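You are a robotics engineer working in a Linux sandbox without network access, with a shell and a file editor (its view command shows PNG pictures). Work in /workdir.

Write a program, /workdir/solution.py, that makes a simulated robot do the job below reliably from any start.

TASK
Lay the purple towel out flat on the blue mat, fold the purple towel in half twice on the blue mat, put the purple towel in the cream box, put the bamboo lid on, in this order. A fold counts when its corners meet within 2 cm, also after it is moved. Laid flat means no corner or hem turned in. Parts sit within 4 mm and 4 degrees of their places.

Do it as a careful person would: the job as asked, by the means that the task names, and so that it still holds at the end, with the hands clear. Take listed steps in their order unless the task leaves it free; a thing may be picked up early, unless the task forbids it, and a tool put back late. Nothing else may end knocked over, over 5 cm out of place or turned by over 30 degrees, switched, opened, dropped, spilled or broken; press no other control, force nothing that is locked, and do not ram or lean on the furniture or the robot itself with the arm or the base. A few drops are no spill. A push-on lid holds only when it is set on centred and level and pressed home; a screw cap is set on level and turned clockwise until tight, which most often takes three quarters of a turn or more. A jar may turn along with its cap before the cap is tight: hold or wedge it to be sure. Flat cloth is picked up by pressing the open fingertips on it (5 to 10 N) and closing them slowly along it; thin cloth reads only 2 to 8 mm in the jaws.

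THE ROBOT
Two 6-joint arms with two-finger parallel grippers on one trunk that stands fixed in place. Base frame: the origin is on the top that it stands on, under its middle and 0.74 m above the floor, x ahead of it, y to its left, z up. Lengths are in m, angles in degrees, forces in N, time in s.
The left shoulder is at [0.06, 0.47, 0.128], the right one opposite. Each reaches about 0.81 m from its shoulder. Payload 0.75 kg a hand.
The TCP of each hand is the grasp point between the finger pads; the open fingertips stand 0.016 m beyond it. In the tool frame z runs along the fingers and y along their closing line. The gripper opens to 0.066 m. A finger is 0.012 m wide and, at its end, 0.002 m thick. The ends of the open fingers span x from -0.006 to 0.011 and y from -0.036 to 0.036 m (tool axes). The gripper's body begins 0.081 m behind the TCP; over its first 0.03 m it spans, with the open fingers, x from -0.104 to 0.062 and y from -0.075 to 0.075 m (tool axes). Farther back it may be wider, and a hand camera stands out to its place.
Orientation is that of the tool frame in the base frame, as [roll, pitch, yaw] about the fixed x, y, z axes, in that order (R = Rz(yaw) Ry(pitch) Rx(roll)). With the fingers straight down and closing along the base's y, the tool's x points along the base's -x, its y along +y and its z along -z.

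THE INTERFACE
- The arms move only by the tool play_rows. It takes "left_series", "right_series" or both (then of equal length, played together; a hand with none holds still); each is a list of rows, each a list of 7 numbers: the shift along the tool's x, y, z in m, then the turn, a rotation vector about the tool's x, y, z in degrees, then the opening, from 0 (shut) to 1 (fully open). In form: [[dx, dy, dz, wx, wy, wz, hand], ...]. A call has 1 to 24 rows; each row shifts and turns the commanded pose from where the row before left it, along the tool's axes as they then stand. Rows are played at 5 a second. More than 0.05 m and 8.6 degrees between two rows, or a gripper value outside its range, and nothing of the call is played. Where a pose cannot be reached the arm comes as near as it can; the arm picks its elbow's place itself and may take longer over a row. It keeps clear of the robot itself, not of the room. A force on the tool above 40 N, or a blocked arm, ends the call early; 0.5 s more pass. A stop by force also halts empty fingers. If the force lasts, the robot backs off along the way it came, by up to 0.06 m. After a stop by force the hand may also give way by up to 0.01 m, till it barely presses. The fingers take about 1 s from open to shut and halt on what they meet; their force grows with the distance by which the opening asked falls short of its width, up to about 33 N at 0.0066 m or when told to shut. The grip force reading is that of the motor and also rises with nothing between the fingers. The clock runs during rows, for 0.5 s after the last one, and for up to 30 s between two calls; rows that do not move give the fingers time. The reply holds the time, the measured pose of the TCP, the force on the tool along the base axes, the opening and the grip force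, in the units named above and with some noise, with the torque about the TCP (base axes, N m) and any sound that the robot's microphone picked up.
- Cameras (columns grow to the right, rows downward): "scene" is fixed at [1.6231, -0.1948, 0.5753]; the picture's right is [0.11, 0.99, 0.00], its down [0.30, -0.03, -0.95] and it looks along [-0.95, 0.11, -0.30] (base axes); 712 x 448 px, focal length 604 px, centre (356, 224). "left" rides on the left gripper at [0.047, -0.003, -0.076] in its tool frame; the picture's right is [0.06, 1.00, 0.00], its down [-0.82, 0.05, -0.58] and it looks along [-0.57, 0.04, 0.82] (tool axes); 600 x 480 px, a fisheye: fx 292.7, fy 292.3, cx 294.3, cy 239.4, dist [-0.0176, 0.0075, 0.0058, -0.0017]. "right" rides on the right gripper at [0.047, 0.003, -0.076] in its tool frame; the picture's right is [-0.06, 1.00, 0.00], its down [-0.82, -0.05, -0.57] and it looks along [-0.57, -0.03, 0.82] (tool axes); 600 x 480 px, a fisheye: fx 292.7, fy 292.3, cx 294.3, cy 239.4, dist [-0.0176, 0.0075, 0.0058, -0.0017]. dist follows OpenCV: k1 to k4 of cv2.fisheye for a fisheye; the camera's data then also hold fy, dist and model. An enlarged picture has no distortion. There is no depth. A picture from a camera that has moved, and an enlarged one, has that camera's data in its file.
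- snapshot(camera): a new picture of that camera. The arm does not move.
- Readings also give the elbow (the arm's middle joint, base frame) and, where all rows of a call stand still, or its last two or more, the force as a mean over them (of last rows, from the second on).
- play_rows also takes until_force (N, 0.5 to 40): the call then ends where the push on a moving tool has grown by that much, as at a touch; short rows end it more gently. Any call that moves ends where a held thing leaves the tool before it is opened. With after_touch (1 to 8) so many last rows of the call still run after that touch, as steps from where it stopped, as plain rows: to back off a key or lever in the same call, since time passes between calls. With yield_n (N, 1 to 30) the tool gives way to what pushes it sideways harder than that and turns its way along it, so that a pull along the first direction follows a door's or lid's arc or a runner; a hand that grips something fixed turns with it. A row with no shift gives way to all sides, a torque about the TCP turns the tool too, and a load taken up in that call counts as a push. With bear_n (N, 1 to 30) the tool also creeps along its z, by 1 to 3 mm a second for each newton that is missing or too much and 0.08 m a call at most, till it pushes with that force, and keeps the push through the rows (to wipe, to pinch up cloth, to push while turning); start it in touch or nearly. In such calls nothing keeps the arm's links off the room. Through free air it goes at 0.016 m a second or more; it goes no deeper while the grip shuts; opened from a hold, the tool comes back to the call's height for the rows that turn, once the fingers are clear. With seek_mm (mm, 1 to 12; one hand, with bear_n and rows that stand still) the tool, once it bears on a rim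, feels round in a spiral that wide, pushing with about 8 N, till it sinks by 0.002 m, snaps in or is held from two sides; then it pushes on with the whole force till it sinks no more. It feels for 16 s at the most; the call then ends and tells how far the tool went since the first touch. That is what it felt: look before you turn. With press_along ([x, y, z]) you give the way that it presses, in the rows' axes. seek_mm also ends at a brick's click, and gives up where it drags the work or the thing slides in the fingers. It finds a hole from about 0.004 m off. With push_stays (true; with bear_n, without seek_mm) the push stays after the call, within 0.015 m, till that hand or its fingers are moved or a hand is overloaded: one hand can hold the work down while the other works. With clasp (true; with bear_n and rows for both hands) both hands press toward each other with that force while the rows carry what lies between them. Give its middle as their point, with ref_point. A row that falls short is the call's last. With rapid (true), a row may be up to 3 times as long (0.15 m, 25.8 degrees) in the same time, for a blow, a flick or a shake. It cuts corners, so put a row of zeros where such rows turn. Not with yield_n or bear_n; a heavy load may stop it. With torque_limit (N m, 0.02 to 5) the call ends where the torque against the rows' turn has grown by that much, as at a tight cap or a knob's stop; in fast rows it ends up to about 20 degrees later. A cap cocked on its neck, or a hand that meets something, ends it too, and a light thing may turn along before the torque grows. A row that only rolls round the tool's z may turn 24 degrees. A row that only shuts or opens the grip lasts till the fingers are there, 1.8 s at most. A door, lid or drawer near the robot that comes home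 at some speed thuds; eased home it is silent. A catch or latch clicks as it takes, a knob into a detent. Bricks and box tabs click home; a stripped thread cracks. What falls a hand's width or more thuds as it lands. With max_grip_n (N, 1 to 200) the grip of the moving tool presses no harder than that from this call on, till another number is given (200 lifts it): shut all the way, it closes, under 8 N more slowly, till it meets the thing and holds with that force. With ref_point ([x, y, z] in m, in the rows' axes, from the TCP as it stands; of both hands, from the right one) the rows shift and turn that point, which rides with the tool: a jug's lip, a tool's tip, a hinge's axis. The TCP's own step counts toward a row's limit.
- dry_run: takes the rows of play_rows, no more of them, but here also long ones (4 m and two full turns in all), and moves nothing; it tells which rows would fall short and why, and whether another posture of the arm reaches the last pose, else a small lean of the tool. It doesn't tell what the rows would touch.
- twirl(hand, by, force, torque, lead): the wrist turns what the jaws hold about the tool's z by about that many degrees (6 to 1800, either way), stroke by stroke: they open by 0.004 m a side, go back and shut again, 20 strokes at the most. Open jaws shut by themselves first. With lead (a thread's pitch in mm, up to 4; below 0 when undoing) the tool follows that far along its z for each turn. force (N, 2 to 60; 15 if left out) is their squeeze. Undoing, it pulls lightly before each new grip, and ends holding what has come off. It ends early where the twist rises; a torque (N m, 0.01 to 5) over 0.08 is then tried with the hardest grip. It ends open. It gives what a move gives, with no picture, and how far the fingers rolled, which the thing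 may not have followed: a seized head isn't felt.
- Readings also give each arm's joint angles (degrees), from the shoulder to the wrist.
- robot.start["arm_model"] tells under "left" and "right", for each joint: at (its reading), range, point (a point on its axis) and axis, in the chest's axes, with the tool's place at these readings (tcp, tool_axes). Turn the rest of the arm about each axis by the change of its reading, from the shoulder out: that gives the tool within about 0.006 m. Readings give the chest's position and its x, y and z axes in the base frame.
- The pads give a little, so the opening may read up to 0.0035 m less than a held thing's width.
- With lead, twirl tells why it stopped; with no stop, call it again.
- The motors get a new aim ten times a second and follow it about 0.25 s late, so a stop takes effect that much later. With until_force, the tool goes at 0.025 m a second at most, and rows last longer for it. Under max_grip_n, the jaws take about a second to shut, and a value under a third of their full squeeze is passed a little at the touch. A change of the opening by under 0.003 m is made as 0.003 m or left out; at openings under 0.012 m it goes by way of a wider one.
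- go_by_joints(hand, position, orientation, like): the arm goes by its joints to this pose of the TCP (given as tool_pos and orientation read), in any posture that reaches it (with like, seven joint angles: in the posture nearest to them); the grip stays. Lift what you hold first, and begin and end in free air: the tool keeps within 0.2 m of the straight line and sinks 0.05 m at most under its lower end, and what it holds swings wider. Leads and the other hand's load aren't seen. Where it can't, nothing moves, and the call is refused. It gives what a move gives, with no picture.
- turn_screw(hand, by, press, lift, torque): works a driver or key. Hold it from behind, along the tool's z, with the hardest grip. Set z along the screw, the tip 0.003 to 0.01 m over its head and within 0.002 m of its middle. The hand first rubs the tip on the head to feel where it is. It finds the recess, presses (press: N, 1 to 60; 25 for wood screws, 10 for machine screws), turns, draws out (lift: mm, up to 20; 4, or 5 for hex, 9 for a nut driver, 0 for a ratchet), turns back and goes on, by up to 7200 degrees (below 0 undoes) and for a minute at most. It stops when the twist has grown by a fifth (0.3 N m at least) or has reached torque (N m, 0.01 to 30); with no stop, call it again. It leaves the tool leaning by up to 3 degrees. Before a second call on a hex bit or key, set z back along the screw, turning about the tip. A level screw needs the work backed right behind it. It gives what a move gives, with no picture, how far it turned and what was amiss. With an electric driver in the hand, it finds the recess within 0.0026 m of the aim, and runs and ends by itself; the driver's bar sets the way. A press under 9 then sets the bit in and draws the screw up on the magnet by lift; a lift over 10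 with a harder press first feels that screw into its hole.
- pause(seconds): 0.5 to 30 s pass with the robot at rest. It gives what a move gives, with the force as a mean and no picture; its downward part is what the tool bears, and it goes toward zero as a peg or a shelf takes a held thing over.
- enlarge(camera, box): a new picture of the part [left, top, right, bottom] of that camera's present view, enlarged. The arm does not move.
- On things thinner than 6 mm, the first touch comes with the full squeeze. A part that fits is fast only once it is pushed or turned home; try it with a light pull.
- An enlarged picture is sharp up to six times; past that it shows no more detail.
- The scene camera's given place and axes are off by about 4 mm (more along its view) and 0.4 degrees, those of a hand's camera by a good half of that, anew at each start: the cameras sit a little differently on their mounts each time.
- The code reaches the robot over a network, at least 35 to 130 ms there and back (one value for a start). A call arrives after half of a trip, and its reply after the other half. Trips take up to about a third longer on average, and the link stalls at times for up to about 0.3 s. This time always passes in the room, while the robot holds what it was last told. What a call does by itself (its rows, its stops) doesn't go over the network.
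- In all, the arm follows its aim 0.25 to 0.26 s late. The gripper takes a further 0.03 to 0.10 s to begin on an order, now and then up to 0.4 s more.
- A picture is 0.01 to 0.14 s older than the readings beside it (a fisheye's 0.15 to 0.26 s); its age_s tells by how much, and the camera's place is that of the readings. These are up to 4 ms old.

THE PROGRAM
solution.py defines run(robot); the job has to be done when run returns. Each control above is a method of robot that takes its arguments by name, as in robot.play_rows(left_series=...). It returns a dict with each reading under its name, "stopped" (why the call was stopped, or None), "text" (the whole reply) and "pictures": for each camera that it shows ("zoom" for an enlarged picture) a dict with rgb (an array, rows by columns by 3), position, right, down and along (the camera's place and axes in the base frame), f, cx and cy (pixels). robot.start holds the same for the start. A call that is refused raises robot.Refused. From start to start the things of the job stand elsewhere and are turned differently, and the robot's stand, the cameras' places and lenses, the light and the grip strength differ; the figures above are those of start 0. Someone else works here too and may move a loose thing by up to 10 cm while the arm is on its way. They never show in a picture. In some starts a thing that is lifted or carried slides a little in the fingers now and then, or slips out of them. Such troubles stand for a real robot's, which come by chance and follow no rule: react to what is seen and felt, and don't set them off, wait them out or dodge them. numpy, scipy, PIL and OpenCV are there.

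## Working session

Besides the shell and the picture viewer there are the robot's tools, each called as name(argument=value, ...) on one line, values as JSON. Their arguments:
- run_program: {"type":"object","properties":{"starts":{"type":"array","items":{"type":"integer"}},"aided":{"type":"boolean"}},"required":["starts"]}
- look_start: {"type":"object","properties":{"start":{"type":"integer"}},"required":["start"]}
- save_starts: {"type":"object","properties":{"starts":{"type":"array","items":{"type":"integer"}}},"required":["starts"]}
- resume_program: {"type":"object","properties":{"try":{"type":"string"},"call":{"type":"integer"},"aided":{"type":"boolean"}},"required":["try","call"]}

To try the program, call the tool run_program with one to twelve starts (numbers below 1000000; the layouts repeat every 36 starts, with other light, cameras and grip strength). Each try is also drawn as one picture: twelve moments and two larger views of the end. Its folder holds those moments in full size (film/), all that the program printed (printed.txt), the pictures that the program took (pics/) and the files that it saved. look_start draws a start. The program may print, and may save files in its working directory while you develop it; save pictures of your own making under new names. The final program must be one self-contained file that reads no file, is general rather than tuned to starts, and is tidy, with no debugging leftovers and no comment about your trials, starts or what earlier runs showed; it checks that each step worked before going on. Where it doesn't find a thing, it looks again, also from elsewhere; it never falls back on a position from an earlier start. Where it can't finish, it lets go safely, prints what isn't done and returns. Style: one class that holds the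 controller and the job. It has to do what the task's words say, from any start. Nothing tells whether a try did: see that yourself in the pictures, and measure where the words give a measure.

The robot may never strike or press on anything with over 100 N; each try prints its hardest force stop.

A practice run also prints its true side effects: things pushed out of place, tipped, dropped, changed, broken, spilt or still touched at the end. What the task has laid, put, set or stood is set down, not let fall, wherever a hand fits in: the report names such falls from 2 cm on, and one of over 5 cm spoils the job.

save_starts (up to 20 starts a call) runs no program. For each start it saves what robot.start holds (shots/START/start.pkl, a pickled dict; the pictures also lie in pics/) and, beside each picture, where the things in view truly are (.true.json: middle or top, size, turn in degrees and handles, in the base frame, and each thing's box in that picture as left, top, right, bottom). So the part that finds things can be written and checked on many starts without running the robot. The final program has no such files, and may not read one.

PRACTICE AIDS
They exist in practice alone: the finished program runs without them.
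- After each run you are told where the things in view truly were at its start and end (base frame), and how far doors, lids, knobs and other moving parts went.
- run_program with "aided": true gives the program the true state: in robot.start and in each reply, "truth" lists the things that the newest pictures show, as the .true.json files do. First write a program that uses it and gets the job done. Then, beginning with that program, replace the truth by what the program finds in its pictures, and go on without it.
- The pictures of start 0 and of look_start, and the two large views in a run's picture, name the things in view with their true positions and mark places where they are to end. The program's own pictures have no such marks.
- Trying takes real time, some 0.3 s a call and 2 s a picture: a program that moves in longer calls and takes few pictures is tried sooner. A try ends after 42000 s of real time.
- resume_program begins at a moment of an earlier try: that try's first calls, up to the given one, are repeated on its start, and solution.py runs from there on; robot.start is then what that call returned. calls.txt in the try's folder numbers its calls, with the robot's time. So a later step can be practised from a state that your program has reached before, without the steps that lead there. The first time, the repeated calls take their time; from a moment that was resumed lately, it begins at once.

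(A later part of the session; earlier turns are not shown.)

run_program(starts=[0], aided=true)

```text
start 0: the program ran to its end; ended at 23 s after 17 calls; force stops 0; side effects: tw towel is still touched; picture: runs/003_start0/film.png
truly, at the start (base frame, m): purple towel middle [0.295, 0.421, 0.021], its own corners [[0.276, 0.344, 0.003], [0.411, 0.413, 0.01], [0.218, 0.506, 0.003], [0.295, 0.324, 0.047]], 31% lying open; blue mat top [0.335, 0.105, 0.0], turned 90.0 degrees; cream box top [0.322, -0.229, 0.005], turned 95.0 degrees; cream box middle [0.322, -0.229, 0.028], turned 95.0 degrees; bamboo lid middle [0.288, -0.491, 0.017], turned 91.0 degrees; mirror pan middle [0.269, 0.3, -0.172], turned 90.0 degrees
truly, at the end (base frame, m): purple towel middle [0.289, 0.196, 0.046], its own corners [[0.344, 0.222, 0.009], [0.27, 0.15, 0.19], [0.296, 0.19, 0.014], [0.227, 0.305, 0.004]], 22% lying open; blue mat top [0.335, 0.105, 0.0], turned 90.0 degrees; cream box top [0.322, -0.229, 0.005], turned 95.0 degrees; cream box middle [0.322, -0.229, 0.028], turned 95.0 degrees; bamboo lid middle [0.288, -0.491, 0.017], turned 91.0 degrees; tube lamp body middle [0.195, -0.005, -0.144], turned 90.0 degrees; mirror pan middle [0.269, 0.3, -0.172], turned 90.0 degrees; lamp cover board middle [0.195, 0.3, -0.187], turned 90.0 degrees
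None []
[{'name': 'purple towel', 'centre': [0.332, 0.252, 0.156], 'corners': [[0.286, 0.163, 0.005], [0.405, 0.247, 0.125], [0.366, 0.341, 0.06], [0.228, 0.312, 0.004]], 'top_z': 0.392, 'own_corners': [[0.332, 0.249, 0.019], [0.378, 0.25, 0.369], [0.321, 0.269, 0.14], [0.228, 0.312, 0.004]], 'lies_open': 0.2}, {'name': 'blue mat', 'top': [0.335, 0.105, 0.0], 'size': [0.46, 0.37], 'yaw': 90.0}, {'name': 'cream box', 'top': [0.322, -0.229, 0.005], 'size': [0.184, 0.234], 'yaw': 95.0}, {'name': 'cream box', 'centre': [0.322, -0.229, 0.028], 'size': [0.198, 0.248, 0.055], 'yaw': 95.0, 'tilt': 0, 'foot_top_z': [0.0, 0.055]}, {'name': 'bamboo lid', 'centre': [0.288, -0.491, 0.017], 'size': [0.198, 0.248, 0.034], 'yaw': 91.0, 'tilt': 0, 'foot_top_z': [0.0, 0.034]}]
2.502159357070923 {'position': array([ 1.6231, -0.1948,  0.5753]), 'right': array([0.1132, 0.9936, 0.    ]), 'down': array([ 0.2959, -0.0337, -0.9546]), 'along': array([-0.9485,  0.1081, -0.2978]), 'f': 901.2, 'cx': 245.5, 'cy': 334.5, 'age_s': 0.123, 'rgb': (448, 712, 3)}
-- left [0.35 0.15 0.4 ] 4 wall 5.51 t 20.1 [0.3624, 0.2408, 0.3804] [179.7, 0.9, 179.8] [-9.6, 8.1, -11.3] 0.0024 30.2 None []
-- left [0.25 0.15 0.2 ] 8 wall 14.73 t 22.4 [0.2527, 0.1456, 0.2026] [-179.6, 0.9, -180.0] [2.5, -0.4, 3.4] 0.0024 30.8 None []
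[{'name': 'purple towel', 'centre': [0.289, 0.196, 0.046], 'corners': [[0.242, 0.121, 0.053], [0.361, 0.122, 0.018], [0.319, 0.337, 0.011], [0.227, 0.305, 0.004]], 'top_z': 0.212, 'own_corners': [[0.344, 0.222, 0.009], [0.269, 0.15, 0.19], [0.296, 0.19, 0.014], [0.227, 0.305, 0.004]], 'lies_open': 0.22}, {'name': 'blue mat', 'top': [0.335, 0.105, 0.0], 'size': [0.46, 0.37], 'yaw': 90.0}, {'name': 'cream box', 'top': [0.322, -0.229, 0.005], 'size': [0.184, 0.234], 'yaw': 95.0}, {'name': 'cream box', 'centre': [0.322, -0.229, 0.028], 'size': [0.198, 0.248, 0.055], 'yaw': 95.0, 'tilt': 0, 'foot_top_z': [0.0, 0.055]}, {'name': 'bamboo lid', 'centre': [0.288, -0.491, 0.017], 'size': [0.198, 0.248, 0.034], 'yaw': 91.0, 'tilt': 0, 'foot_top_z': [0.0, 0.034]}, {'name': 'tube lamp body', 'centre': [0.195, -0.005, -0.144], 'size': [0.244, 0.21, 0.102], 'yaw': 90.0, 'tilt': 0, 'foot_top_z': [-0.195, -0.093]}, {'name': 'mirror pan', 'centre': [0.269, 0.3, -0.172], 'size': [0.19, 0.134, 0.016], 'yaw': 90.0, 'tilt': 0, 'foot_top_z': [-0.18, -0.164]}, {'name': 'lamp cover board', 'centre': [0.195, 0.3, -0.187], 'size': [0.27, 0.29, 0.015], 'yaw': 90.0, 'tilt': 0, 'foot_top_z': [-0.195, -0.18]}]
```

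```bash
cd /workdir; ls -R runs/003_start0; cat runs/003_start0/printed.txt | cut -c1-700; cat runs/003_start0/calls.txt | cut -c1-250
```

```text
runs/003_start0:
calls.txt
film
film.png
pics
printed.txt
solution.py
test_out.txt

runs/003_start0/film:
00_0s.png
01_6s.png
02_6s.png
03_11s.png
04_11s.png
05_19s.png
06_19s.png
07_19s.png
08_19s.png
09_22s.png
10_22s.png
11_23s.png

runs/003_start0/pics:
000_left.json
000_left.png
000_right.json
000_right.png
000_scene.json
000_scene.png
002_left.json
002_left.png
006_left.json
006_left.png
009_left.json
009_left.png
011_left.json
011_left.png
015_left.json
015_left.png
016_scene.json
016_scene.png
017_zoom.json
017_zoom.png
020_scene.json
020_scene.png
/workdir/runs/003_start0 ['.link', 'solution.py', 'printed.txt', 'pics'] 3.13.15 (main, Aug  5 2026, 12:25:43) [GCC 15.3.0] 2
['Refused', 'start']
[{'name': 'purple towel', 'centre': [0.295, 0.421, 0.021], 'corners': [[0.287, 0.293, 0.012], [0.411, 0.413, 0.01], [0.228, 0.563, 0.016], [0.175, 0.438, 0.007]], 'top_z': 0.089, 'own_corners': [[0.276, 0.344, 0.003], [0.411, 0.413, 0.01], [0.218, 0.506, 0.003], [0.295, 0.324, 0.047]], 'lies_open': 0.31}, {'name': 'blue mat', 'top': [0.335, 0.105, 0.0], 'size': [0.46, 0.37], 'yaw': 90.0}, {'name': 'cream box', 'top': [0.322, -0.229, 0.005], 'size': [0.184, 0.234], 'yaw': 95.0}, {'name': 'cream box', 'centre': [0.322, -0.229, 0.028], 'size': [0.198, 0.248, 0.055], 'yaw': 95.0, 'tilt': 0, 'foot_top_z': [0.0, 0.055]}, {'name': 'bamboo lid', 'centre': [0.288, -0.491, 0.017], 'size': [0.198, 0.24
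-- left [0.396 0.413 0.15 ] 7 wall 4.23 t 2.1 [0.397, 0.4122, 0.1538] [-179.6, 0.3, -179.9] [1.8, -0.9, 3.9] 0.066 0.1 None []
t: 2.1
left_tool_pos: [0.397, 0.4122, 0.1538]
left_orientation: [-179.6, 0.3, -179.9]
left_contact_force: [1.8, -0.9, 3.9]
left_moment: [0.07, 0.08, 0.07]
left_opening: 0.066
left_finger_force: 0.1
left_joint angles: [9.5, -1.8, 0.0, 106.4, 0.4, 75.0, 9.4]
left_elbow: [0.1101, 0.4621, 0.4299]
right_tool_pos: [0.3806, -0.6405, 0.2192]
right_orientation: [179.4, -1.4, 179.8]
right_contact_force: [-0.4, -1.0, 0.3]
right_moment: [-0.02, -0.13, -0.02]
right_opening: 0.066
right_finger_force: 0.0
right_joint angles: [-27.9, 1.7, 0.0, 89.6, -0.1, 90.2, -27.8]
right_elbow: [0.1209, -0.502, 0.4261]
left joints allow a turn about the tool's z of: [180.0, -160.0]
chest position: [-0.0001, 0.0, 0.128]
chest axes: [[1.0, 0.0, 0.0], [0.0, 1.0, 0.0], [0.0, 0.0, 1.0]]
dict_keys(['stopped', 'text', 't', 'left_tool_pos', 'left_orientation', 'left_contact_force', 'left_moment', 'left_opening', 'left_finger_force', 'left_joint angles', 'left_elbow', 'right_tool_pos', 'right_orientation', 'right_contact_force', 'right_moment', 'right_opening', 'right_finger_force', 'right_joint angles', 'right_elbow', "left joints allow a turn about the tool's z of", 'chest position', 'chest axes', 'truth', 'pictures'])
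2.3284528255462646 dict_keys(['stopped', 'text', 'taken', 'truth', 'pictures']) taken
-- left [0.396 0.413 0.05 ] 4 wall 2.5 t 3.7 [0.396, 0.4126, 0.0511] [-179.6, 0.1, 180.0] [0.7, -0.1, 3.5] 0.066 0.1 None []
-- left [0.396 0.413 0.   ] 2 wall 5.9 t 6.2 [0.395, 0.414, 0.0174] [179.9, -0.2, 179.9] [-2.8, -0.2, 0.2] 0.066 0.2 stopped in row 2 (left hand): the force on the tool changed by as much as was asked; the commanded pose now lies on the row's line, as far along as the tool got []
t: 6.2
left_tool_pos: [0.395, 0.414, 0.0174]
left_orientation: [179.9, -0.2, 179.9]
left_contact_force: [-2.8, -0.2, 0.2]
left_moment: [-0.07, -0.15, 0.01]
left_opening: 0.066
left_finger_force: 0.2
left_joint angles: [9.5, 10.4, 0.0, 120.2, -0.1, 49.6, 9.5]
left_elbow: [0.1712, 0.4508, 0.4122]
right_tool_pos: [0.3806, -0.6405, 0.2192]
right_orientation: [179.4, -1.4, 179.9]
right_contact_force: [-0.4, -0.5, -0.2]
right_moment: [0.04, -0.1, 0.01]
right_opening: 0.066
right_finger_force: 0.0
right_joint angles: [-27.9, 1.8, 0.0, 89.6, -0.2, 90.2, -27.8]
right_elbow: [0.1209, -0.502, 0.4261]
left joints allow a turn about the tool's z of: [180.0, -160.0]
chest position: [-0.0001, 0.0, 0.128]
chest axes: [[1.0, 0.0, 0.0], [0.0, 1.0, 0.0], [0.0, 0.0, 1.0]]
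stopped in row 2 (left hand): the force on the tool changed by as much as was asked; the commanded pose now lies on the row's line, as far along as the tool got
t: 11.4
left_tool_pos: [0.3963, 0.4015, 0.0164]
left_orientation: [-179.2, 0.7, 179.0]
left_contact_force: [0.1, 0.6, 0.9]
left_mean force: [-1.13, -2.44, 7.62]
left_moment: [-0.01, -0.07, -0.05]
left_opening: 0.0066
left_finger_force: 0.2
left_joint angles: [11.1, 10.5, 0.0, 120.3, 0.9, 48.4, 9.5]
left_elbow: [0.1711, 0.4481, 0.412]
right_tool_pos: [0.3806, -0.6404, 0.2192]
right_orientation: [179.4, -1.5, 179.9]
right_contact_force: [-0.1, -0.7, 0.2]
right_mean force: [-0.09, -0.07, -0.21]
right_moment: [-0.01, -0.08, 0.03]
right_opening: 0.066
right_finger_force: 0.0
right_joint angles: [-27.9, 1.8, 0.0, 89.6, -0.2, 90.2, -27.8]
right_elbow: [0.1209, -0.502, 0.4261]
left joints allow a turn about the tool's z of: [180.0, -160.0]
chest position: [-0.0001, 0.0, 0.128]
chest axes: [[1.0, 0.0, 0.0], [0.0, 1.0, 0.0], [0.0, 0.0, 1.0]]
stopped in row 12 (left hand): the held thing left the tool; the commanded pose is now the measured one
-- left [0.396 0.413 0.2  ] 7 wall 16.58 t 13.6 [0.3947, 0.412, 0.1919] [-180.0, -1.0, 179.8] [-0.6, -0.3, -5.2] 0.0024 30.1 None []
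-- left [0.35 0.15 0.48] 14 wall 16.86 t 16.2 [0.3638, 0.248, 0.38] [179.7, 0.8, 179.7] [-7.8, 6.9, -10.5] 0.0024 30.0 None []
[{'name': 'purple towel', 'centre': [0.332, 0.252, 0.156], 'corners': [[0.286, 0.163, 0.005], [0.405, 0.247, 0.125], [0.366, 0.341, 0.06], [0.228, 0.312, 0.004]], 'top_z': 0.392, 'own_corners': [[0.332, 0.249, 0.019], [0.378, 0.25, 0.369], [0.321, 0.269, 0.14], [0.228, 0.312, 0.004]], 'lies_open': 0.2}, {'name': 'blue mat', 'top': [0.335, 0.105, 0.0], 'size': [0.46, 0.37], 'yaw': 90.0}, {'name': 'cream box', 'top': [0.322, -0.229, 0.005], 'size': [0.184, 0.234], 'yaw': 95.0}, {'name': 'cream box', 'centre': [0.322, -0.229, 0.028], 'size': [0.198, 0.248, 0.055], 'yaw': 95.0, 'tilt': 0, 'foot_top_z': [0.0, 0.055]}, {'name': 'bamboo lid', 'centre': [0.288, -0.491, 0.017], 'size': [0.198, 0.248,
2.502159357070923 {'position': array([ 1.6231, -0.1948,  0.5753]), 'right': array([0.1132, 0.9936, 0.    ]), 'down': array([ 0.2959, -0.0337, -0.9546]), 'along': array([-0.9485,  0.1081, -0.2978]), 'f': 901.2, 'cx': 245.5, 'cy': 334.5, 'age_s': 0.123, 'rgb': (448, 712, 3)}
-- left [0.35 0.15 0.4 ] 4 wall 5.51 t 20.1 [0.3624, 0.2408, 0.3804] [179.7, 0.9, 179.8] [-9.6, 8.1, -11.3] 0.0024 30.2 None []
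-- left [0.25 0.15 0.2 ] 8 wall 14.73 t 22.4 [0.2527, 0.1456, 0.2026] [-179.6, 0.9, -180.0] [2.5, -0.4, 3.4] 0.0024 30.8 None []
[{'name': 'purple towel', 'centre': [0.289, 0.196, 0.046], 'corners': [[0.242, 0.121, 0.053], [0.361, 0.122, 0.018], [0.319, 0.337, 0.011], [0.227, 0.305, 0.004]], 'top_z': 0.212, 'own_corners': [[0.344, 0.222, 0.009], [0.269, 0.15, 0.19], [0.296, 0.19, 0.014], [0.227, 0.305, 0.004]], 'lies_open': 0.22}, {'name': 'blue mat', 'top': [0.335, 0.105, 0.0], 'size': [0.46, 0.37], 'yaw': 90.0}, {'name': 'cream box', 'top': [0.322, -0.229, 0.005], 'size': [0.184, 0.234], 'yaw': 95.0}, {'name': 'cream box', 'centre': [0.322, -0.229, 0.028], 'size': [0.198, 0.248, 0.055], 'yaw': 95.0, 'tilt': 0, 'foot_top_z': [0.0, 0.055]}, {'name': 'bamboo lid', 'centre': [0.288, -0.491, 0.017], 'size': [0.198, 0.248
1 2.1 s play_rows
2 2.2 s snapshot
3 3.7 s play_rows
4 6.2 s play_rows
5 6.3 s snapshot
6 11.4 s play_rows
7 11.5 s snapshot
8 13.6 s play_rows
9 13.7 s snapshot
10 16.2 s play_rows
11 18.8 s pause
12 18.9 s snapshot
13 19.1 s snapshot
14 19.3 s enlarge
15 20.1 s play_rows
16 22.4 s play_rows
17 22.5 s snapshot
```

View /workdir/runs/003_start0/film.png

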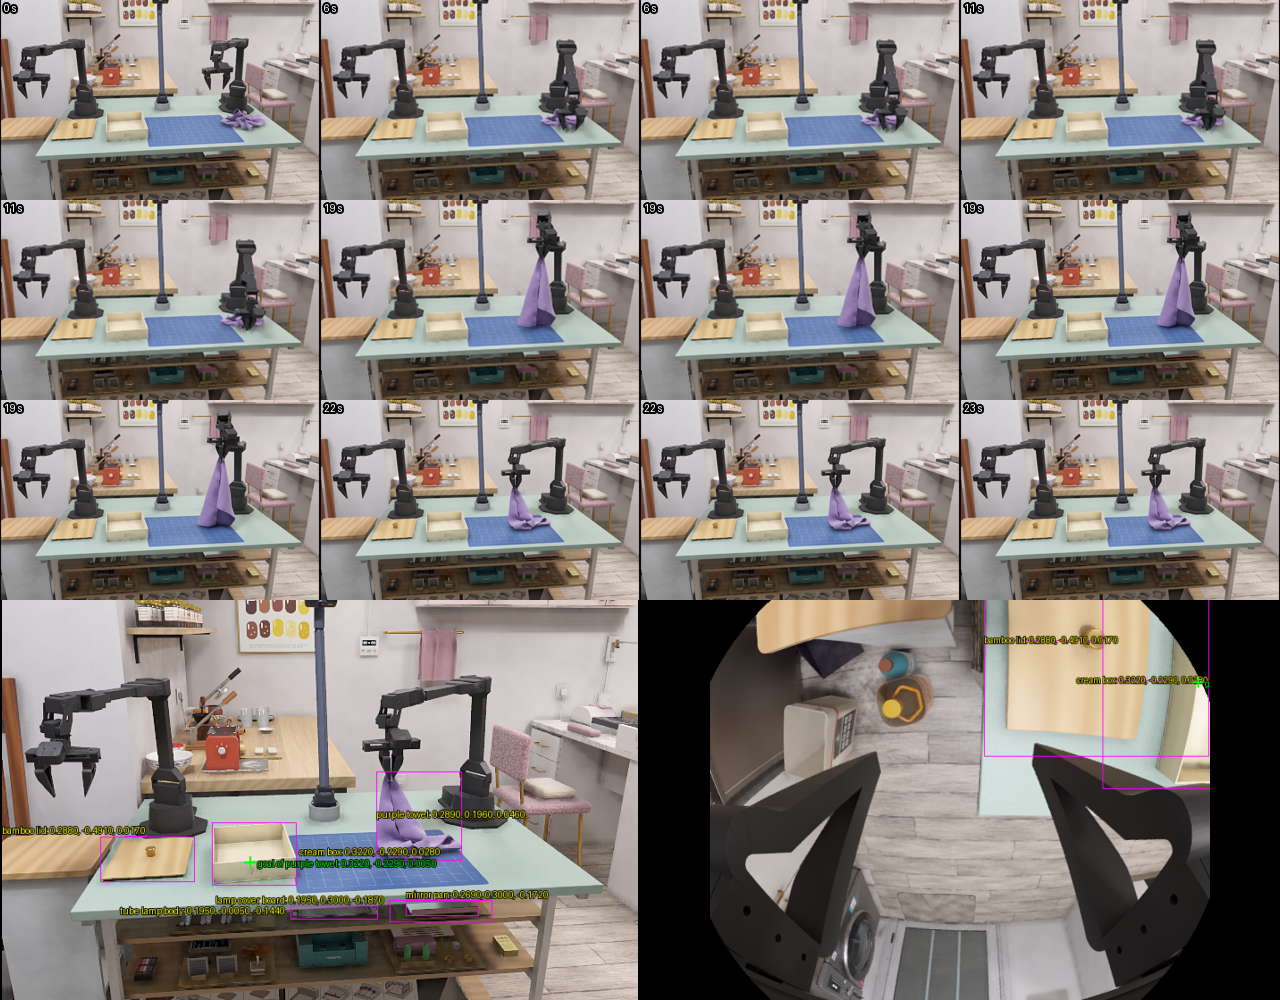

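```bash
cd /workdir; python3 -c "
import cv2,numpy as np
p='runs/003_start0/pics/'
ims=[cv2.imread(p+f) for f in ['002_left.png','006_left.png','009_left.png','011_left.png','015_left.png']]
ims.append(cv2.resize(cv2.imread(p+'017_zoom.png')[:,76:636],(600,480)))
cv2.imwrite('view/a.png',np.vstack([np.hstack(ims[:3]),np.hstack(ims[3:])]))
"
```

```text
(no output)
```

View /workdir/view/a.png

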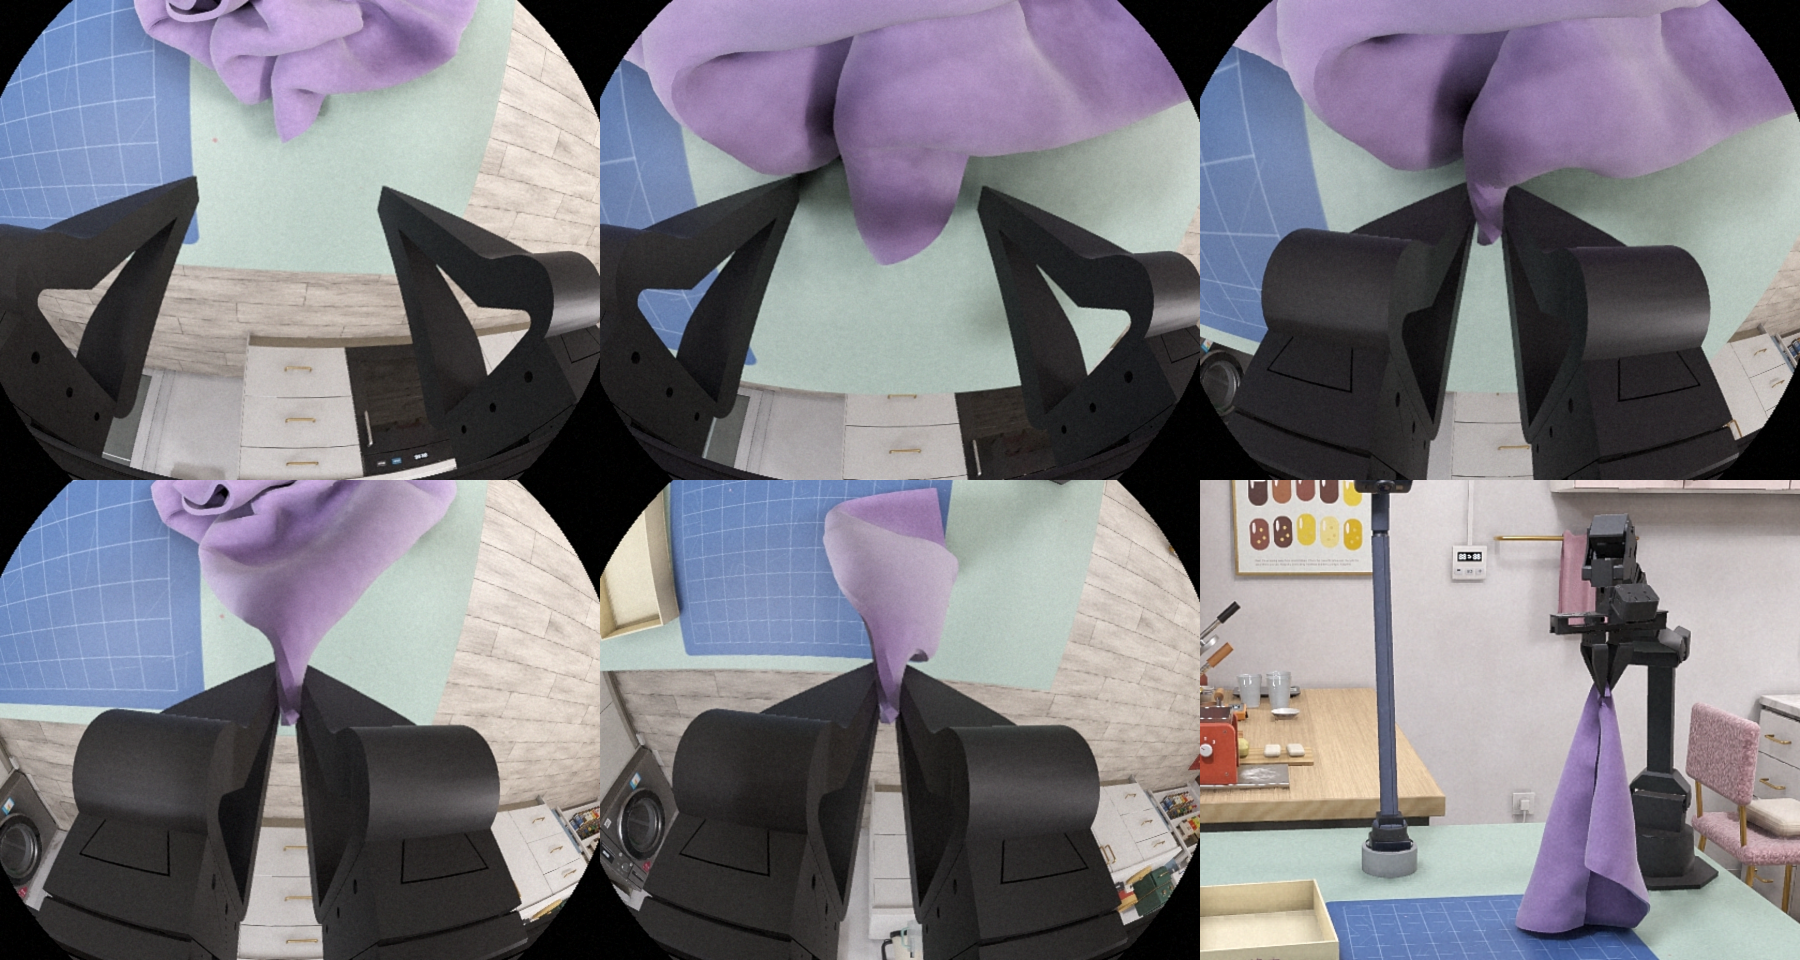

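```bash
cd /workdir; which gcc cc g++ clang; python3 -c "import numba" ; python3 -c "import mujoco"; python3 -c "import matplotlib; print('mpl')"; python3 -c "import skimage"; mkdir -p dev; cat > dev/base.py <<'EOF'
import numpy as np, time, os, sys, pickle, json
from scipy.spatial.transform import Rotation as Rot
np.set_printoptions(precision=4,suppress=True,linewidth=200)
DOWN=np.diag([-1.,1,-1])
SH={'left':np.array([.06,.47,.128]),'right':np.array([.06,-.47,.128])}
def rv(v): return Rot.from_rotvec(np.asarray(v,float)).as_matrix()
def Rz(d): return rv([0,0,np.radians(d)])
def ori(yaw=0,tilt=0,roll=0):
    """yaw: heading of the camera's view; tilt: fingers swung toward that heading; roll about it"""
    return Rz(yaw)@rv([np.radians(roll),0,0])@rv([0,-np.radians(tilt),0])@DOWN
def ik(h,p,R):
    w=np.asarray(p)-.2*R[:,2]-SH[h]
    az=np.arctan2(w[1],w[0]); r=np.hypot(w[0],w[1]); d=np.hypot(r,w[2])
    a,b=.3059,.3
    if d>a+b-1e-4: return None
    el=np.arctan2(w[2],r)
    up=el+np.arccos((a*a+d*d-b*b)/(2*a*d)); fo=el-np.arccos((b*b+d*d-a*a)/(2*b*d))
    q2=90-np.degrees(up)-11.31; q4=90-np.degrees(fo)-q2
    F=Rz(np.degrees(az))@rv([0,-fo,0])
    M=F.T@R@np.array([[0,0,-1.],[0,1,0],[1,0,0]])
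    q6=np.arccos(np.clip(M[0,0],-1,1)); q5=np.arctan2(M[1,0],-M[2,0]); q7=np.arctan2(M[0,1],M[0,2])
    return np.array([np.degrees(az),q2,q4,*np.degrees([q5,q6,q7])]),d
class Bot:
    def __init__(s,robot):
        s.robot=robot; s.r=robot.start; s.log=[]
        s.cmd={h:(s.pose(h)[0],s.pose(h)[1]) for h in SH}
        s.g={h:(1. if s.r[h+'_opening']>.06 else (0. if s.r[h+'_finger_force']>5 else s.r[h+'_opening']/.066)) for h in SH}
        s.truth=s.r.get('truth'); s.n=0
    def pose(s,h):
        return np.array(s.r[h+'_tool_pos']), Rot.from_euler('xyz',s.r[h+'_orientation'],degrees=True).as_matrix()
    def thing(s,name='purple towel'):
        return [t for t in s.truth if t['name']==name][-1]
    def corners(s): return np.array(s.thing()['own_corners'])
    def say(s,tag,hands):
        r=s.r
        print(tag,'t',r['t'],*[f"| {h[0]} {r[h+'_tool_pos']} {r[h+'_orientation']} F{r[h+'_contact_force']} o{r[h+'_opening']} g{r[h+'_finger_force']}" for h in hands],r['stopped'] or '',flush=True)
    def play(s,paths,tag='',**kw):
        """paths: hand -> list of (p,R,g), one a row"""
        n=max(len(v) for v in paths.values())
        paths={h:v+[v[-1]]*(n-len(v)) for h,v in paths.items()}
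        for k in range(0,n,24):
            a={}
            for h,v in paths.items():
                p0,R0=s.cmd[h]; rows=[]
                for p,R,g in v[k:k+24]:
                    rows.append([float(x) for x in [*(R0.T@(p-p0)),*np.degrees(Rot.from_matrix(R0.T@R).as_rotvec()),g]]); p0,R0=p,R
                a[h+'_series']=rows; s.cmd[h]=(p0,R0); s.g[h]=g
            t=time.time()
            s.r=s.robot.play_rows(**a,**kw); s.n+=1
            if s.r.get('truth'): s.truth=s.r['truth']
            s.say(f'#{s.n} {tag} w{time.time()-t:.0f}',paths)
            extra=[l for l in s.r['text'].split('\n') if ':' not in l[:60] or 'short' in l or 'reach' in l]
            if extra: print('   ',extra)
            s.log.append(({k:v for k,v in s.r.items() if k!='pictures'},dict(s.cmd),kw))
            if s.r['stopped'] or 'bear_n' in kw:
                for h in paths: s.cmd[h]=s.pose(h)
                if s.r['stopped']: break
        return s.r
    def line(s,h,way,g=None,v=.035,w=8,n=None):
        """way: list of (p,R)"""
        g=s.g[h] if g is None else g
        p0,R0=s.cmd[h]; out=[]
        for p,R in way:
            p=np.asarray(p,float); R=R0 if R is None else R
            wv=Rot.from_matrix(R0.T@R).as_rotvec()
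            m=n or int(max(np.linalg.norm(p-p0)/v,np.degrees(np.linalg.norm(wv))/w))+1
            out+=[(p0+(p-p0)*i/m,R0@rv(wv*i/m),g) for i in range(1,m+1)]; p0,R0=p,R
        return out
    def go(s,h,p,R=None,g=None,v=.035,w=8,tag='',**kw):
        return s.play({h:s.line(h,[(p,R)],g,v,w)},tag,**kw)
    def go2(s,L,R_,v=.035,w=8,tag='',**kw):
        """L, R_: lists of (p,R) of the same length"""
        out={'left':[],'right':[]}; keep=dict(s.cmd)
        for a,b in zip(L,R_):
            n=max(len(s.line('left',[a],None,v,w)),len(s.line('right',[b],None,v,w)))
            for h,x in (('left',a),('right',b)):
                out[h]+=s.line(h,[x],n=n); s.cmd[h]=out[h][-1][:2]
        s.cmd=keep
        return s.play(out,tag,**kw)
    def snap(s,c,tag=''):
        x=s.robot.snapshot(camera=c); s.n+=1
        if x.get('truth'): s.truth=x['truth']
        s.log.append(('snap',c,tag,{k:v for k,v in x['pictures'][c].items()},x.get('truth'),{k:v for k,v in s.r.items() if k!='pictures'}))
        return x['pictures'][c]
    def tw(s,tag=''):
        t=s.thing(); print('   towel',tag,t['own_corners'],'open',t['lies_open'],'top',t['top_z'],{k:v for k,v in t.items() if k not in('own_corners','lies_open','top_z','corners','name','box')},flush=True)
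    def save(s): pickle.dump(s.log,open('log.pkl','wb'))
EOF
cat > dev/e_cal.py <<'EOF'
def run(robot):
    b=Bot(robot)
    for h in SH:
        print(ik(h,*b.pose(h)),b.r[h+'_joint angles'])
        b.cmd[h]=(b.cmd[h][0],DOWN)
    m=np.array(b.thing('blue mat')['top'])
    b.go('right',[.33,-.35,.25],ori(0))
    L=[(.0,.05,.25,0,0),(.1,.05,.25,0,-20),(.1,.1,.1,0,0),(0,0,.05,0,0),(0,0,.05,-90,0),(0,-.12,.05,-90,20),(0,.1,.15,90,0),(-.1,.1,.03,0,0),(.1,-.05,.03,-45,15),(.05,.1,.3,-45,-10)]
    for dx,dy,z,yaw,t in L:
        p=m+[dx,dy,z]; R=ori(yaw,t); print(ik('left',p,R))
        b.go('left',p,R); b.snap('left')
    b.go('left',[.33,.4,.25],ori(0))
    Rr=[(.3,-.05,.25,45,0),(.3,-.02,.12,0,0),(.3,-.0,.09,90,0),(.3,.1,.05,90,25),(.45,.0,.09,0,25),(.42,.05,.04,50,30),(.3,.05,.25,60,25)]
    for x,y,z,yaw,t in Rr:
        p=np.array([x,y,z]); R=ori(yaw,t); print(ik('right',p,R))
        b.go('right',p,R); b.snap('right')
    b.go('right',[.36,-.25,.25],ori(0)); b.snap('right')
    l=np.array(b.thing('bamboo lid')['centre'])
    b.go('right',l+[.04,0,.2],ori(0)); b.snap('right')
    b.go('right',l+[0,0,.06],ori(0)); b.snap('right')
    b.save()
EOF
cat dev/base.py dev/e_cal.py > solution.py; python3 -c "
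exec(open('dev/base.py').read())
import pickle
d=pickle.load(open('shots/0/start.pkl','rb'))
for h in SH: print(ik(h,d[h+'_tool_pos'],Rot.from_euler('xyz',d[h+'_orientation'],degrees=True).as_matrix()),d[h+'_joint angles'])
"
```

```text
(array([-39.4684,   3.1049,  85.6936,  -0.0257,  92.3414, -39.1637]), np.float64(0.4826830918331194)) [39.5, 3.1, 0.0, 85.7, 0.0, 92.3, 39.2]
(array([-27.9667,   1.6049,  89.7383,  -0.1212,  90.1751, -27.7581]), np.float64(0.4694590854435079)) [-27.9, 1.7, 0.0, 89.6, -0.1, 90.2, -27.8]
which: no gcc in (/usr/local/sbin:/usr/local/bin:/usr/sbin:/usr/bin:/sbin:/bin)
which: no cc in (/usr/local/sbin:/usr/local/bin:/usr/sbin:/usr/bin:/sbin:/bin)
which: no g++ in (/usr/local/sbin:/usr/local/bin:/usr/sbin:/usr/bin:/sbin:/bin)
which: no clang in (/usr/local/sbin:/usr/local/bin:/usr/sbin:/usr/bin:/sbin:/bin)
Traceback (most recent call last):
  File "<string>", line 1, in <module>
    import numba
ModuleNotFoundError: No module named 'numba'
Traceback (most recent call last):
  File "<string>", line 1, in <module>
    import matplotlib; print('mpl')
    ^^^^^^^^^^^^^^^^^
ModuleNotFoundError: No module named 'matplotlib'
Traceback (most recent call last):
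  File "<string>", line 1, in <module>
    import skimage
ModuleNotFoundError: No module named 'skimage'
```

run_program(starts=[0,3,5], aided=true)

```text
start 0: the program ran to its end; ended at 52 s after 42 calls; force stops 1, the hardest at 42 N; side effects: none; picture: runs/004_start0/film.png
truly, at the start (base frame, m): purple towel middle [0.295, 0.421, 0.021], its own corners [[0.276, 0.344, 0.003], [0.411, 0.413, 0.01], [0.218, 0.506, 0.003], [0.295, 0.324, 0.047]], 31% lying open; blue mat top [0.335, 0.105, 0.0], turned 90.0 degrees; cream box top [0.322, -0.229, 0.005], turned 95.0 degrees; cream box middle [0.322, -0.229, 0.028], turned 95.0 degrees; bamboo lid middle [0.288, -0.491, 0.017], turned 91.0 degrees; mirror pan middle [0.269, 0.3, -0.172], turned 90.0 degrees
truly, at the end (base frame, m): purple towel middle [0.295, 0.421, 0.021], its own corners [[0.276, 0.344, 0.003], [0.411, 0.413, 0.01], [0.218, 0.506, 0.003], [0.295, 0.324, 0.047]], 31% lying open; blue mat top [0.335, 0.105, 0.0], turned 90.0 degrees; cream box top [0.322, -0.229, 0.005], turned 95.0 degrees; cream box middle [0.322, -0.229, 0.028], turned 95.0 degrees; bamboo lid middle [0.288, -0.491, 0.017], turned 91.0 degrees; plug-in lamp tube middle [0.242, -0.415, -0.177], turned 90.0 degrees; plug-in lamp tube middle [0.242, -0.36, -0.177], turned 90.0 degrees; plug-in lamp tube middle [0.242, -0.305, -0.177], turned 90.0 degrees; lamp tube board middle [0.195, -0.31, -0.183], turned 90.0 degrees; plug-in lamp tube middle [0.242, -0.25, -0.177], turned 90.0 degrees; exhaust screen middle [0.31, -0.39, -0.323], turned 90.0 degrees; mirror pan middle [0.269, 0.3, -0.172], turned 90.0 degrees; black nail case middle [0.25, -0.545, -0.355], turned 90.0 degrees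; exhaust screen middle [0.31, -0.31, -0.323], turned 90.0 degrees
4.5157,   0.    ,  50.3575, -56.5601]), np.float64(0.3335475978027723))
#16  w5 t 22.1 | l [0.233, 0.2067, 0.0188] [179.9, 5.1, -179.2] F[3.1, -0.1, 10.2] o0.0654 g0.1 
(array([-48.194 ,  36.8873,  74.3599,   1.0242,  53.7794,  -3.6906]), np.float64(0.516485908628229))
#18  w2 t 23.5 | l [0.2461, 0.1908, 0.0197] [178.5, 5.5, 171.4] F[4.5, -7.6, -0.4] o0.066 g0.1 stopped in row 3 (left hand): the force on the tool passed its limit at 42 N (the readings are from after the stop); the commanded pose is now the measured one
(array([-39.6368,  24.6231,  41.533 ,   1.1191, 123.7959,   5.9047]), np.float64(0.5849501646669718))
#20  w5 t 26.1 | l [0.383, 0.2082, 0.2982] [-179.7, -10.5, 135.4] F[-10.0, 7.0, -6.4] o0.066 g0.0 
#22  w4 t 28.1 | l [0.3291, 0.4014, 0.2488] [-179.7, -0.7, 179.5] F[6.1, -1.8, 3.4] o0.066 g0.1 
(array([ 60.2551,  28.7564,  44.2069,   0.    , 107.0367,  15.2551]), np.float64(0.5811058423385537))
#23  w5 t 30.6 | r [0.3037, -0.0509, 0.2482] [179.9, -1.7, -135.7] F[-6.6, -12.0, -7.5] o0.066 g0.1 
(array([61.9275, 32.4088, 63.1551,  0.    , 84.4362, 61.9275]), np.float64(0.5449440338236579))
#25  w4 t 32.6 | r [0.304, -0.0215, 0.1255] [-179.4, -0.7, 179.7] F[0.9, 1.8, 2.7] o0.066 g0.0 
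(array([ 62.9494,  37.534 ,  59.9965,   0.    ,  82.4695, -27.0506]), np.float64(0.5520362306950514))
#27  w7 t 35.9 | r [0.3022, -0.0049, 0.0882] [178.8, -1.4, -90.9] F[-5.6, -11.2, -0.3] o0.066 g0.1 
(array([ 63.6941,  43.6413,  60.3256,  13.3686,  54.0981, -32.0681]), np.float64(0.5513168175990798))
#29  w3 t 37.7 | r [0.3025, 0.095, 0.0488] [178.7, 23.5, -91.2] F[-2.2, -4.3, 2.5] o0.066 g0.1 
(array([ 56.9782,  47.2509,  45.8625, -21.6554,  73.788 ,  60.6797]), np.float64(0.5785669129888901))
#31  w6 t 40.9 | r [0.4463, -0.0018, 0.0831] [-178.6, 23.3, -179.0] F[-10.3, -15.1, -1.7] o0.066 g0.0 
(array([56.2988, 42.8634, 65.3664, -4.701 , 42.0162,  8.9566]), np.float64(0.5397319481047821))
#33  w3 t 43.0 | r [0.4167, 0.0489, 0.028] [179.9, 27.5, -130.4] F[4.5, 9.1, -0.3] o0.066 g0.0 
(array([66.1275, 28.6895, 48.0279, -2.6393, 78.4202,  6.0873]), np.float64(0.5750639339095578))
#35  w4 t 45.2 | r [0.3069, 0.0502, 0.2328] [179.7, 22.1, -120.8] F[-1.8, -4.2, -5.4] o0.066 g0.0 
#37  w5 t 47.9 | r [0.3652, -0.2472, 0.2485] [-179.2, -1.3, -179.6] F[7.4, 5.7, 3.7] o0.066 g0.1 
#39  w5 t 50.2 | r [0.3307, -0.4888, 0.2206] [179.9, -1.4, 179.8] F[6.0, 0.4, 2.7] o0.066 g0.0 
#41  w3 t 52.0 | r [0.2871, -0.4886, 0.0844] [179.9, -0.7, 179.9] F[1.7, 0.4, 3.7] o0.066 g0.0

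start 3: the program ran to its end; ended at 53 s after 42 calls; force stops 1, the hardest at 61 N; side effects: none; picture: runs/004_start3/film.png
truly, at the start (base frame, m): purple towel middle [0.368, 0.422, 0.026], its own corners [[0.36, 0.341, 0.003], [0.477, 0.429, 0.01], [0.269, 0.491, 0.003], [0.375, 0.32, 0.039]], 24% lying open; blue mat top [0.335, 0.055, 0.0], turned 90.0 degrees; cream box top [0.308, -0.28, 0.005], turned 98.0 degrees; cream box middle [0.308, -0.28, 0.028], turned 98.0 degrees; bamboo lid middle [0.312, -0.527, 0.017], turned 97.0 degrees; lamp cover board middle [0.195, 0.25, -0.187], turned 90.0 degrees
truly, at the end (base frame, m): purple towel middle [0.368, 0.422, 0.026], its own corners [[0.36, 0.341, 0.003], [0.477, 0.429, 0.01], [0.269, 0.491, 0.003], [0.375, 0.32, 0.039]], 24% lying open; blue mat top [0.335, 0.055, 0.0], turned 90.0 degrees; cream box top [0.308, -0.28, 0.005], turned 98.0 degrees; cream box middle [0.308, -0.28, 0.028], turned 98.0 degrees; bamboo lid middle [0.312, -0.527, 0.017], turned 97.0 degrees; lamp tube board middle [0.195, -0.36, -0.183], turned 90.0 degrees; exhaust screen middle [0.31, -0.44, -0.323], turned 90.0 degrees; exhaust screen middle [0.31, -0.36, -0.323], turned 90.0 degrees; black nail case middle [0.25, -0.595, -0.355], turned 90.0 degrees
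0.1299] [-169.8, 1.1, -91.0] F[5.2, -8.0, -0.5] o0.066 g0.1 
(array([-60.9454,  11.7688, 114.9623,   0.    ,  53.2689, -60.9454]), np.float64(0.37450500664210085))
#16  w5 t 22.3 | l [0.2305, 0.1549, 0.017] [-179.1, 10.9, -177.5] F[-2.8, 2.0, 35.4] o0.066 g0.3 
(array([-51.6943,  45.1958,  59.0109,   1.9787,  60.9055,  -7.4306]), np.float64(0.5541637301138382))
#18  w2 t 23.5 | l [0.2384, 0.1466, 0.0188] [177.8, 11.2, 171.6] F[-13.8, 20.7, 23.5] o0.0634 g0.1 stopped in row 2 (left hand): the force on the tool passed its limit at 61 N (the readings are from after the stop); the commanded pose is now the measured one
None
#20  w5 t 26.3 | l [0.3755, 0.1826, 0.2975] [-178.1, -8.8, 140.2] F[-10.0, 9.3, -7.8] o0.066 g0.1 
#22  w5 t 28.7 | l [0.3049, 0.42, 0.2381] [-177.3, -0.7, -174.9] F[6.2, -1.9, 3.9] o0.066 g0.0 
(array([ 60.2551,  28.7564,  44.2069,   0.    , 107.0367,  15.2551]), np.float64(0.5811058423385537))
#23  w5 t 31.3 | r [0.3034, -0.0524, 0.2506] [-179.8, -1.3, -135.6] F[-8.4, -13.6, -8.5] o0.066 g0.0 
(array([61.9275, 32.4088, 63.1551,  0.    , 84.4362, 61.9275]), np.float64(0.5449440338236579))
#25  w3 t 33.3 | r [0.3051, -0.0232, 0.1253] [-179.8, -0.4, 180.0] F[1.7, 1.7, 3.5] o0.066 g0.0 
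(array([ 62.9494,  37.534 ,  59.9965,   0.    ,  82.4695, -27.0506]), np.float64(0.5520362306950514))
#27  w6 t 36.5 | r [0.3035, -0.0064, 0.0893] [179.1, -1.1, -91.1] F[-6.3, -12.5, -1.4] o0.066 g0.2 
(array([ 63.6941,  43.6413,  60.3256,  13.3686,  54.0981, -32.0681]), np.float64(0.5513168175990798))
#29  w3 t 38.1 | r [0.3039, 0.0937, 0.049] [179.1, 23.5, -91.0] F[-3.0, -5.9, 1.7] o0.066 g0.1 
(array([ 56.9782,  47.2509,  45.8625, -21.6554,  73.788 ,  60.6797]), np.float64(0.5785669129888901))
#31  w6 t 41.3 | r [0.4477, -0.0029, 0.0852] [-179.0, 23.8, -179.2] F[-11.0, -15.0, -1.3] o0.066 g0.1 
(array([56.2988, 42.8634, 65.3664, -4.701 , 42.0162,  8.9566]), np.float64(0.5397319481047821))
#33  w4 t 43.7 | r [0.4174, 0.0471, 0.0281] [179.9, 28.1, -130.2] F[3.9, 7.7, -1.9] o0.066 g0.0 
(array([66.1275, 28.6895, 48.0279, -2.6393, 78.4202,  6.0873]), np.float64(0.5750639339095578))
#35  w3 t 45.9 | r [0.3063, 0.0482, 0.2313] [179.8, 22.2, -120.8] F[0.4, -1.1, -5.7] o0.066 g0.1 
#37  w5 t 48.5 | r [0.3653, -0.2495, 0.2472] [-179.4, -1.2, -179.4] F[8.0, 6.1, 2.5] o0.066 g0.1 
#39  w4 t 50.9 | r [0.355, -0.526, 0.2199] [179.4, -0.6, 179.7] F[1.7, 0.1, 2.4] o0.066 g0.0 
#41  w4 t 52.7 | r [0.3125, -0.5259, 0.0841] [179.5, -0.3, 179.9] F[1.9, 1.0, 2.5] o0.066 g0.2

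start 5: the program ran to its end; ended at 49 s after 42 calls; force stops 1, the hardest at 48 N; side effects: none; picture: runs/004_start5/film.png
truly, at the start (base frame, m): purple towel middle [0.365, 0.474, 0.026], its own corners [[0.365, 0.393, 0.003], [0.466, 0.501, 0.009], [0.253, 0.519, 0.003], [0.394, 0.383, 0.04]], 23% lying open; blue mat top [0.335, 0.105, 0.0], turned 90.0 degrees; cream box top [0.285, -0.24, 0.005], turned 84.0 degrees; cream box middle [0.285, -0.24, 0.028], turned 84.0 degrees; bamboo lid middle [0.327, -0.482, 0.017], turned 97.0 degrees
truly, at the end (base frame, m): purple towel middle [0.365, 0.474, 0.026], its own corners [[0.365, 0.393, 0.003], [0.466, 0.501, 0.009], [0.253, 0.519, 0.003], [0.394, 0.383, 0.04]], 23% lying open; blue mat top [0.335, 0.105, 0.0], turned 90.0 degrees; cream box top [0.285, -0.24, 0.005], turned 84.0 degrees; cream box middle [0.285, -0.24, 0.028], turned 84.0 degrees; bamboo lid middle [0.327, -0.482, 0.017], turned 97.0 degrees
24.5157,   0.    ,  50.3575, -56.5601]), np.float64(0.3335475978027723))
#16  w5 t 21.1 | l [0.2298, 0.2098, 0.0181] [179.8, 5.3, -179.3] F[1.2, -2.5, 10.3] o0.066 g0.0 
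(array([-48.194 ,  36.8873,  74.3599,   1.0242,  53.7794,  -3.6906]), np.float64(0.516485908628229))
#18  w2 t 22.2 | l [0.2293, 0.2068, 0.0168] [177.6, 4.4, 176.0] F[3.8, -3.8, 3.1] o0.066 g0.1 stopped in row 3 (left hand): the force on the tool passed its limit at 48 N (the readings are from after the stop); the commanded pose is now the measured one
(array([-39.6368,  24.6231,  41.533 ,   1.1191, 123.7959,   5.9047]), np.float64(0.5849501646669718))
#20  w4 t 24.8 | l [0.3824, 0.2085, 0.2982] [-179.6, -9.8, 135.8] F[-9.2, 7.0, -7.0] o0.066 g0.1 
#22  w3 t 26.6 | l [0.328, 0.4026, 0.2469] [-179.4, -0.5, -180.0] F[5.4, -1.9, 3.3] o0.066 g0.0 
(array([ 60.2551,  28.7564,  44.2069,   0.    , 107.0367,  15.2551]), np.float64(0.5811058423385537))
#23  w5 t 29.1 | r [0.302, -0.05, 0.2489] [-179.6, -1.2, -135.3] F[-6.2, -10.1, -5.1] o0.066 g0.1 
(array([61.9275, 32.4088, 63.1551,  0.    , 84.4362, 61.9275]), np.float64(0.5449440338236579))
#25  w4 t 30.9 | r [0.3012, -0.0198, 0.1213] [-179.3, -0.6, -179.6] F[1.3, 0.8, 2.5] o0.066 g0.0 
(array([ 62.9494,  37.534 ,  59.9965,   0.    ,  82.4695, -27.0506]), np.float64(0.5520362306950514))
#27  w6 t 34.0 | r [0.301, -0.004, 0.0879] [179.3, -1.3, -90.5] F[-5.4, -12.2, -1.0] o0.066 g0.0 
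(array([ 63.6941,  43.6413,  60.3256,  13.3686,  54.0981, -32.0681]), np.float64(0.5513168175990798))
#29  w3 t 35.4 | r [0.3012, 0.0955, 0.0509] [179.4, 23.4, -90.5] F[-3.9, -5.6, 2.1] o0.066 g0.2 
(array([ 56.9782,  47.2509,  45.8625, -21.6554,  73.788 ,  60.6797]), np.float64(0.5785669129888901))
#31  w6 t 38.4 | r [0.4487, -0.0012, 0.0836] [-178.9, 23.9, -178.7] F[-8.8, -13.1, -0.4] o0.066 g0.1 
(array([56.2988, 42.8634, 65.3664, -4.701 , 42.0162,  8.9566]), np.float64(0.5397319481047821))
#33  w4 t 40.4 | r [0.4148, 0.0487, 0.0294] [-179.6, 28.0, -129.7] F[2.9, 6.2, -0.2] o0.066 g0.1 
(array([66.1275, 28.6895, 48.0279, -2.6393, 78.4202,  6.0873]), np.float64(0.5750639339095578))
#35  w3 t 42.4 | r [0.3023, 0.0501, 0.231] [-179.9, 22.3, -119.9] F[-0.1, 0.6, -3.4] o0.066 g0.1 
#37  w4 t 44.8 | r [0.3673, -0.249, 0.2463] [-179.2, -1.2, -179.3] F[7.0, 4.7, 3.8] o0.066 g0.2 
#39  w4 t 46.9 | r [0.3722, -0.4807, 0.2187] [179.8, -1.6, -179.8] F[6.2, 0.4, 2.7] o0.066 g0.0 
#41  w4 t 48.5 | r [0.3289, -0.4812, 0.0841] [179.8, -0.7, -179.6] F[-0.2, 2.0, 3.5] o0.066 g0.2
```

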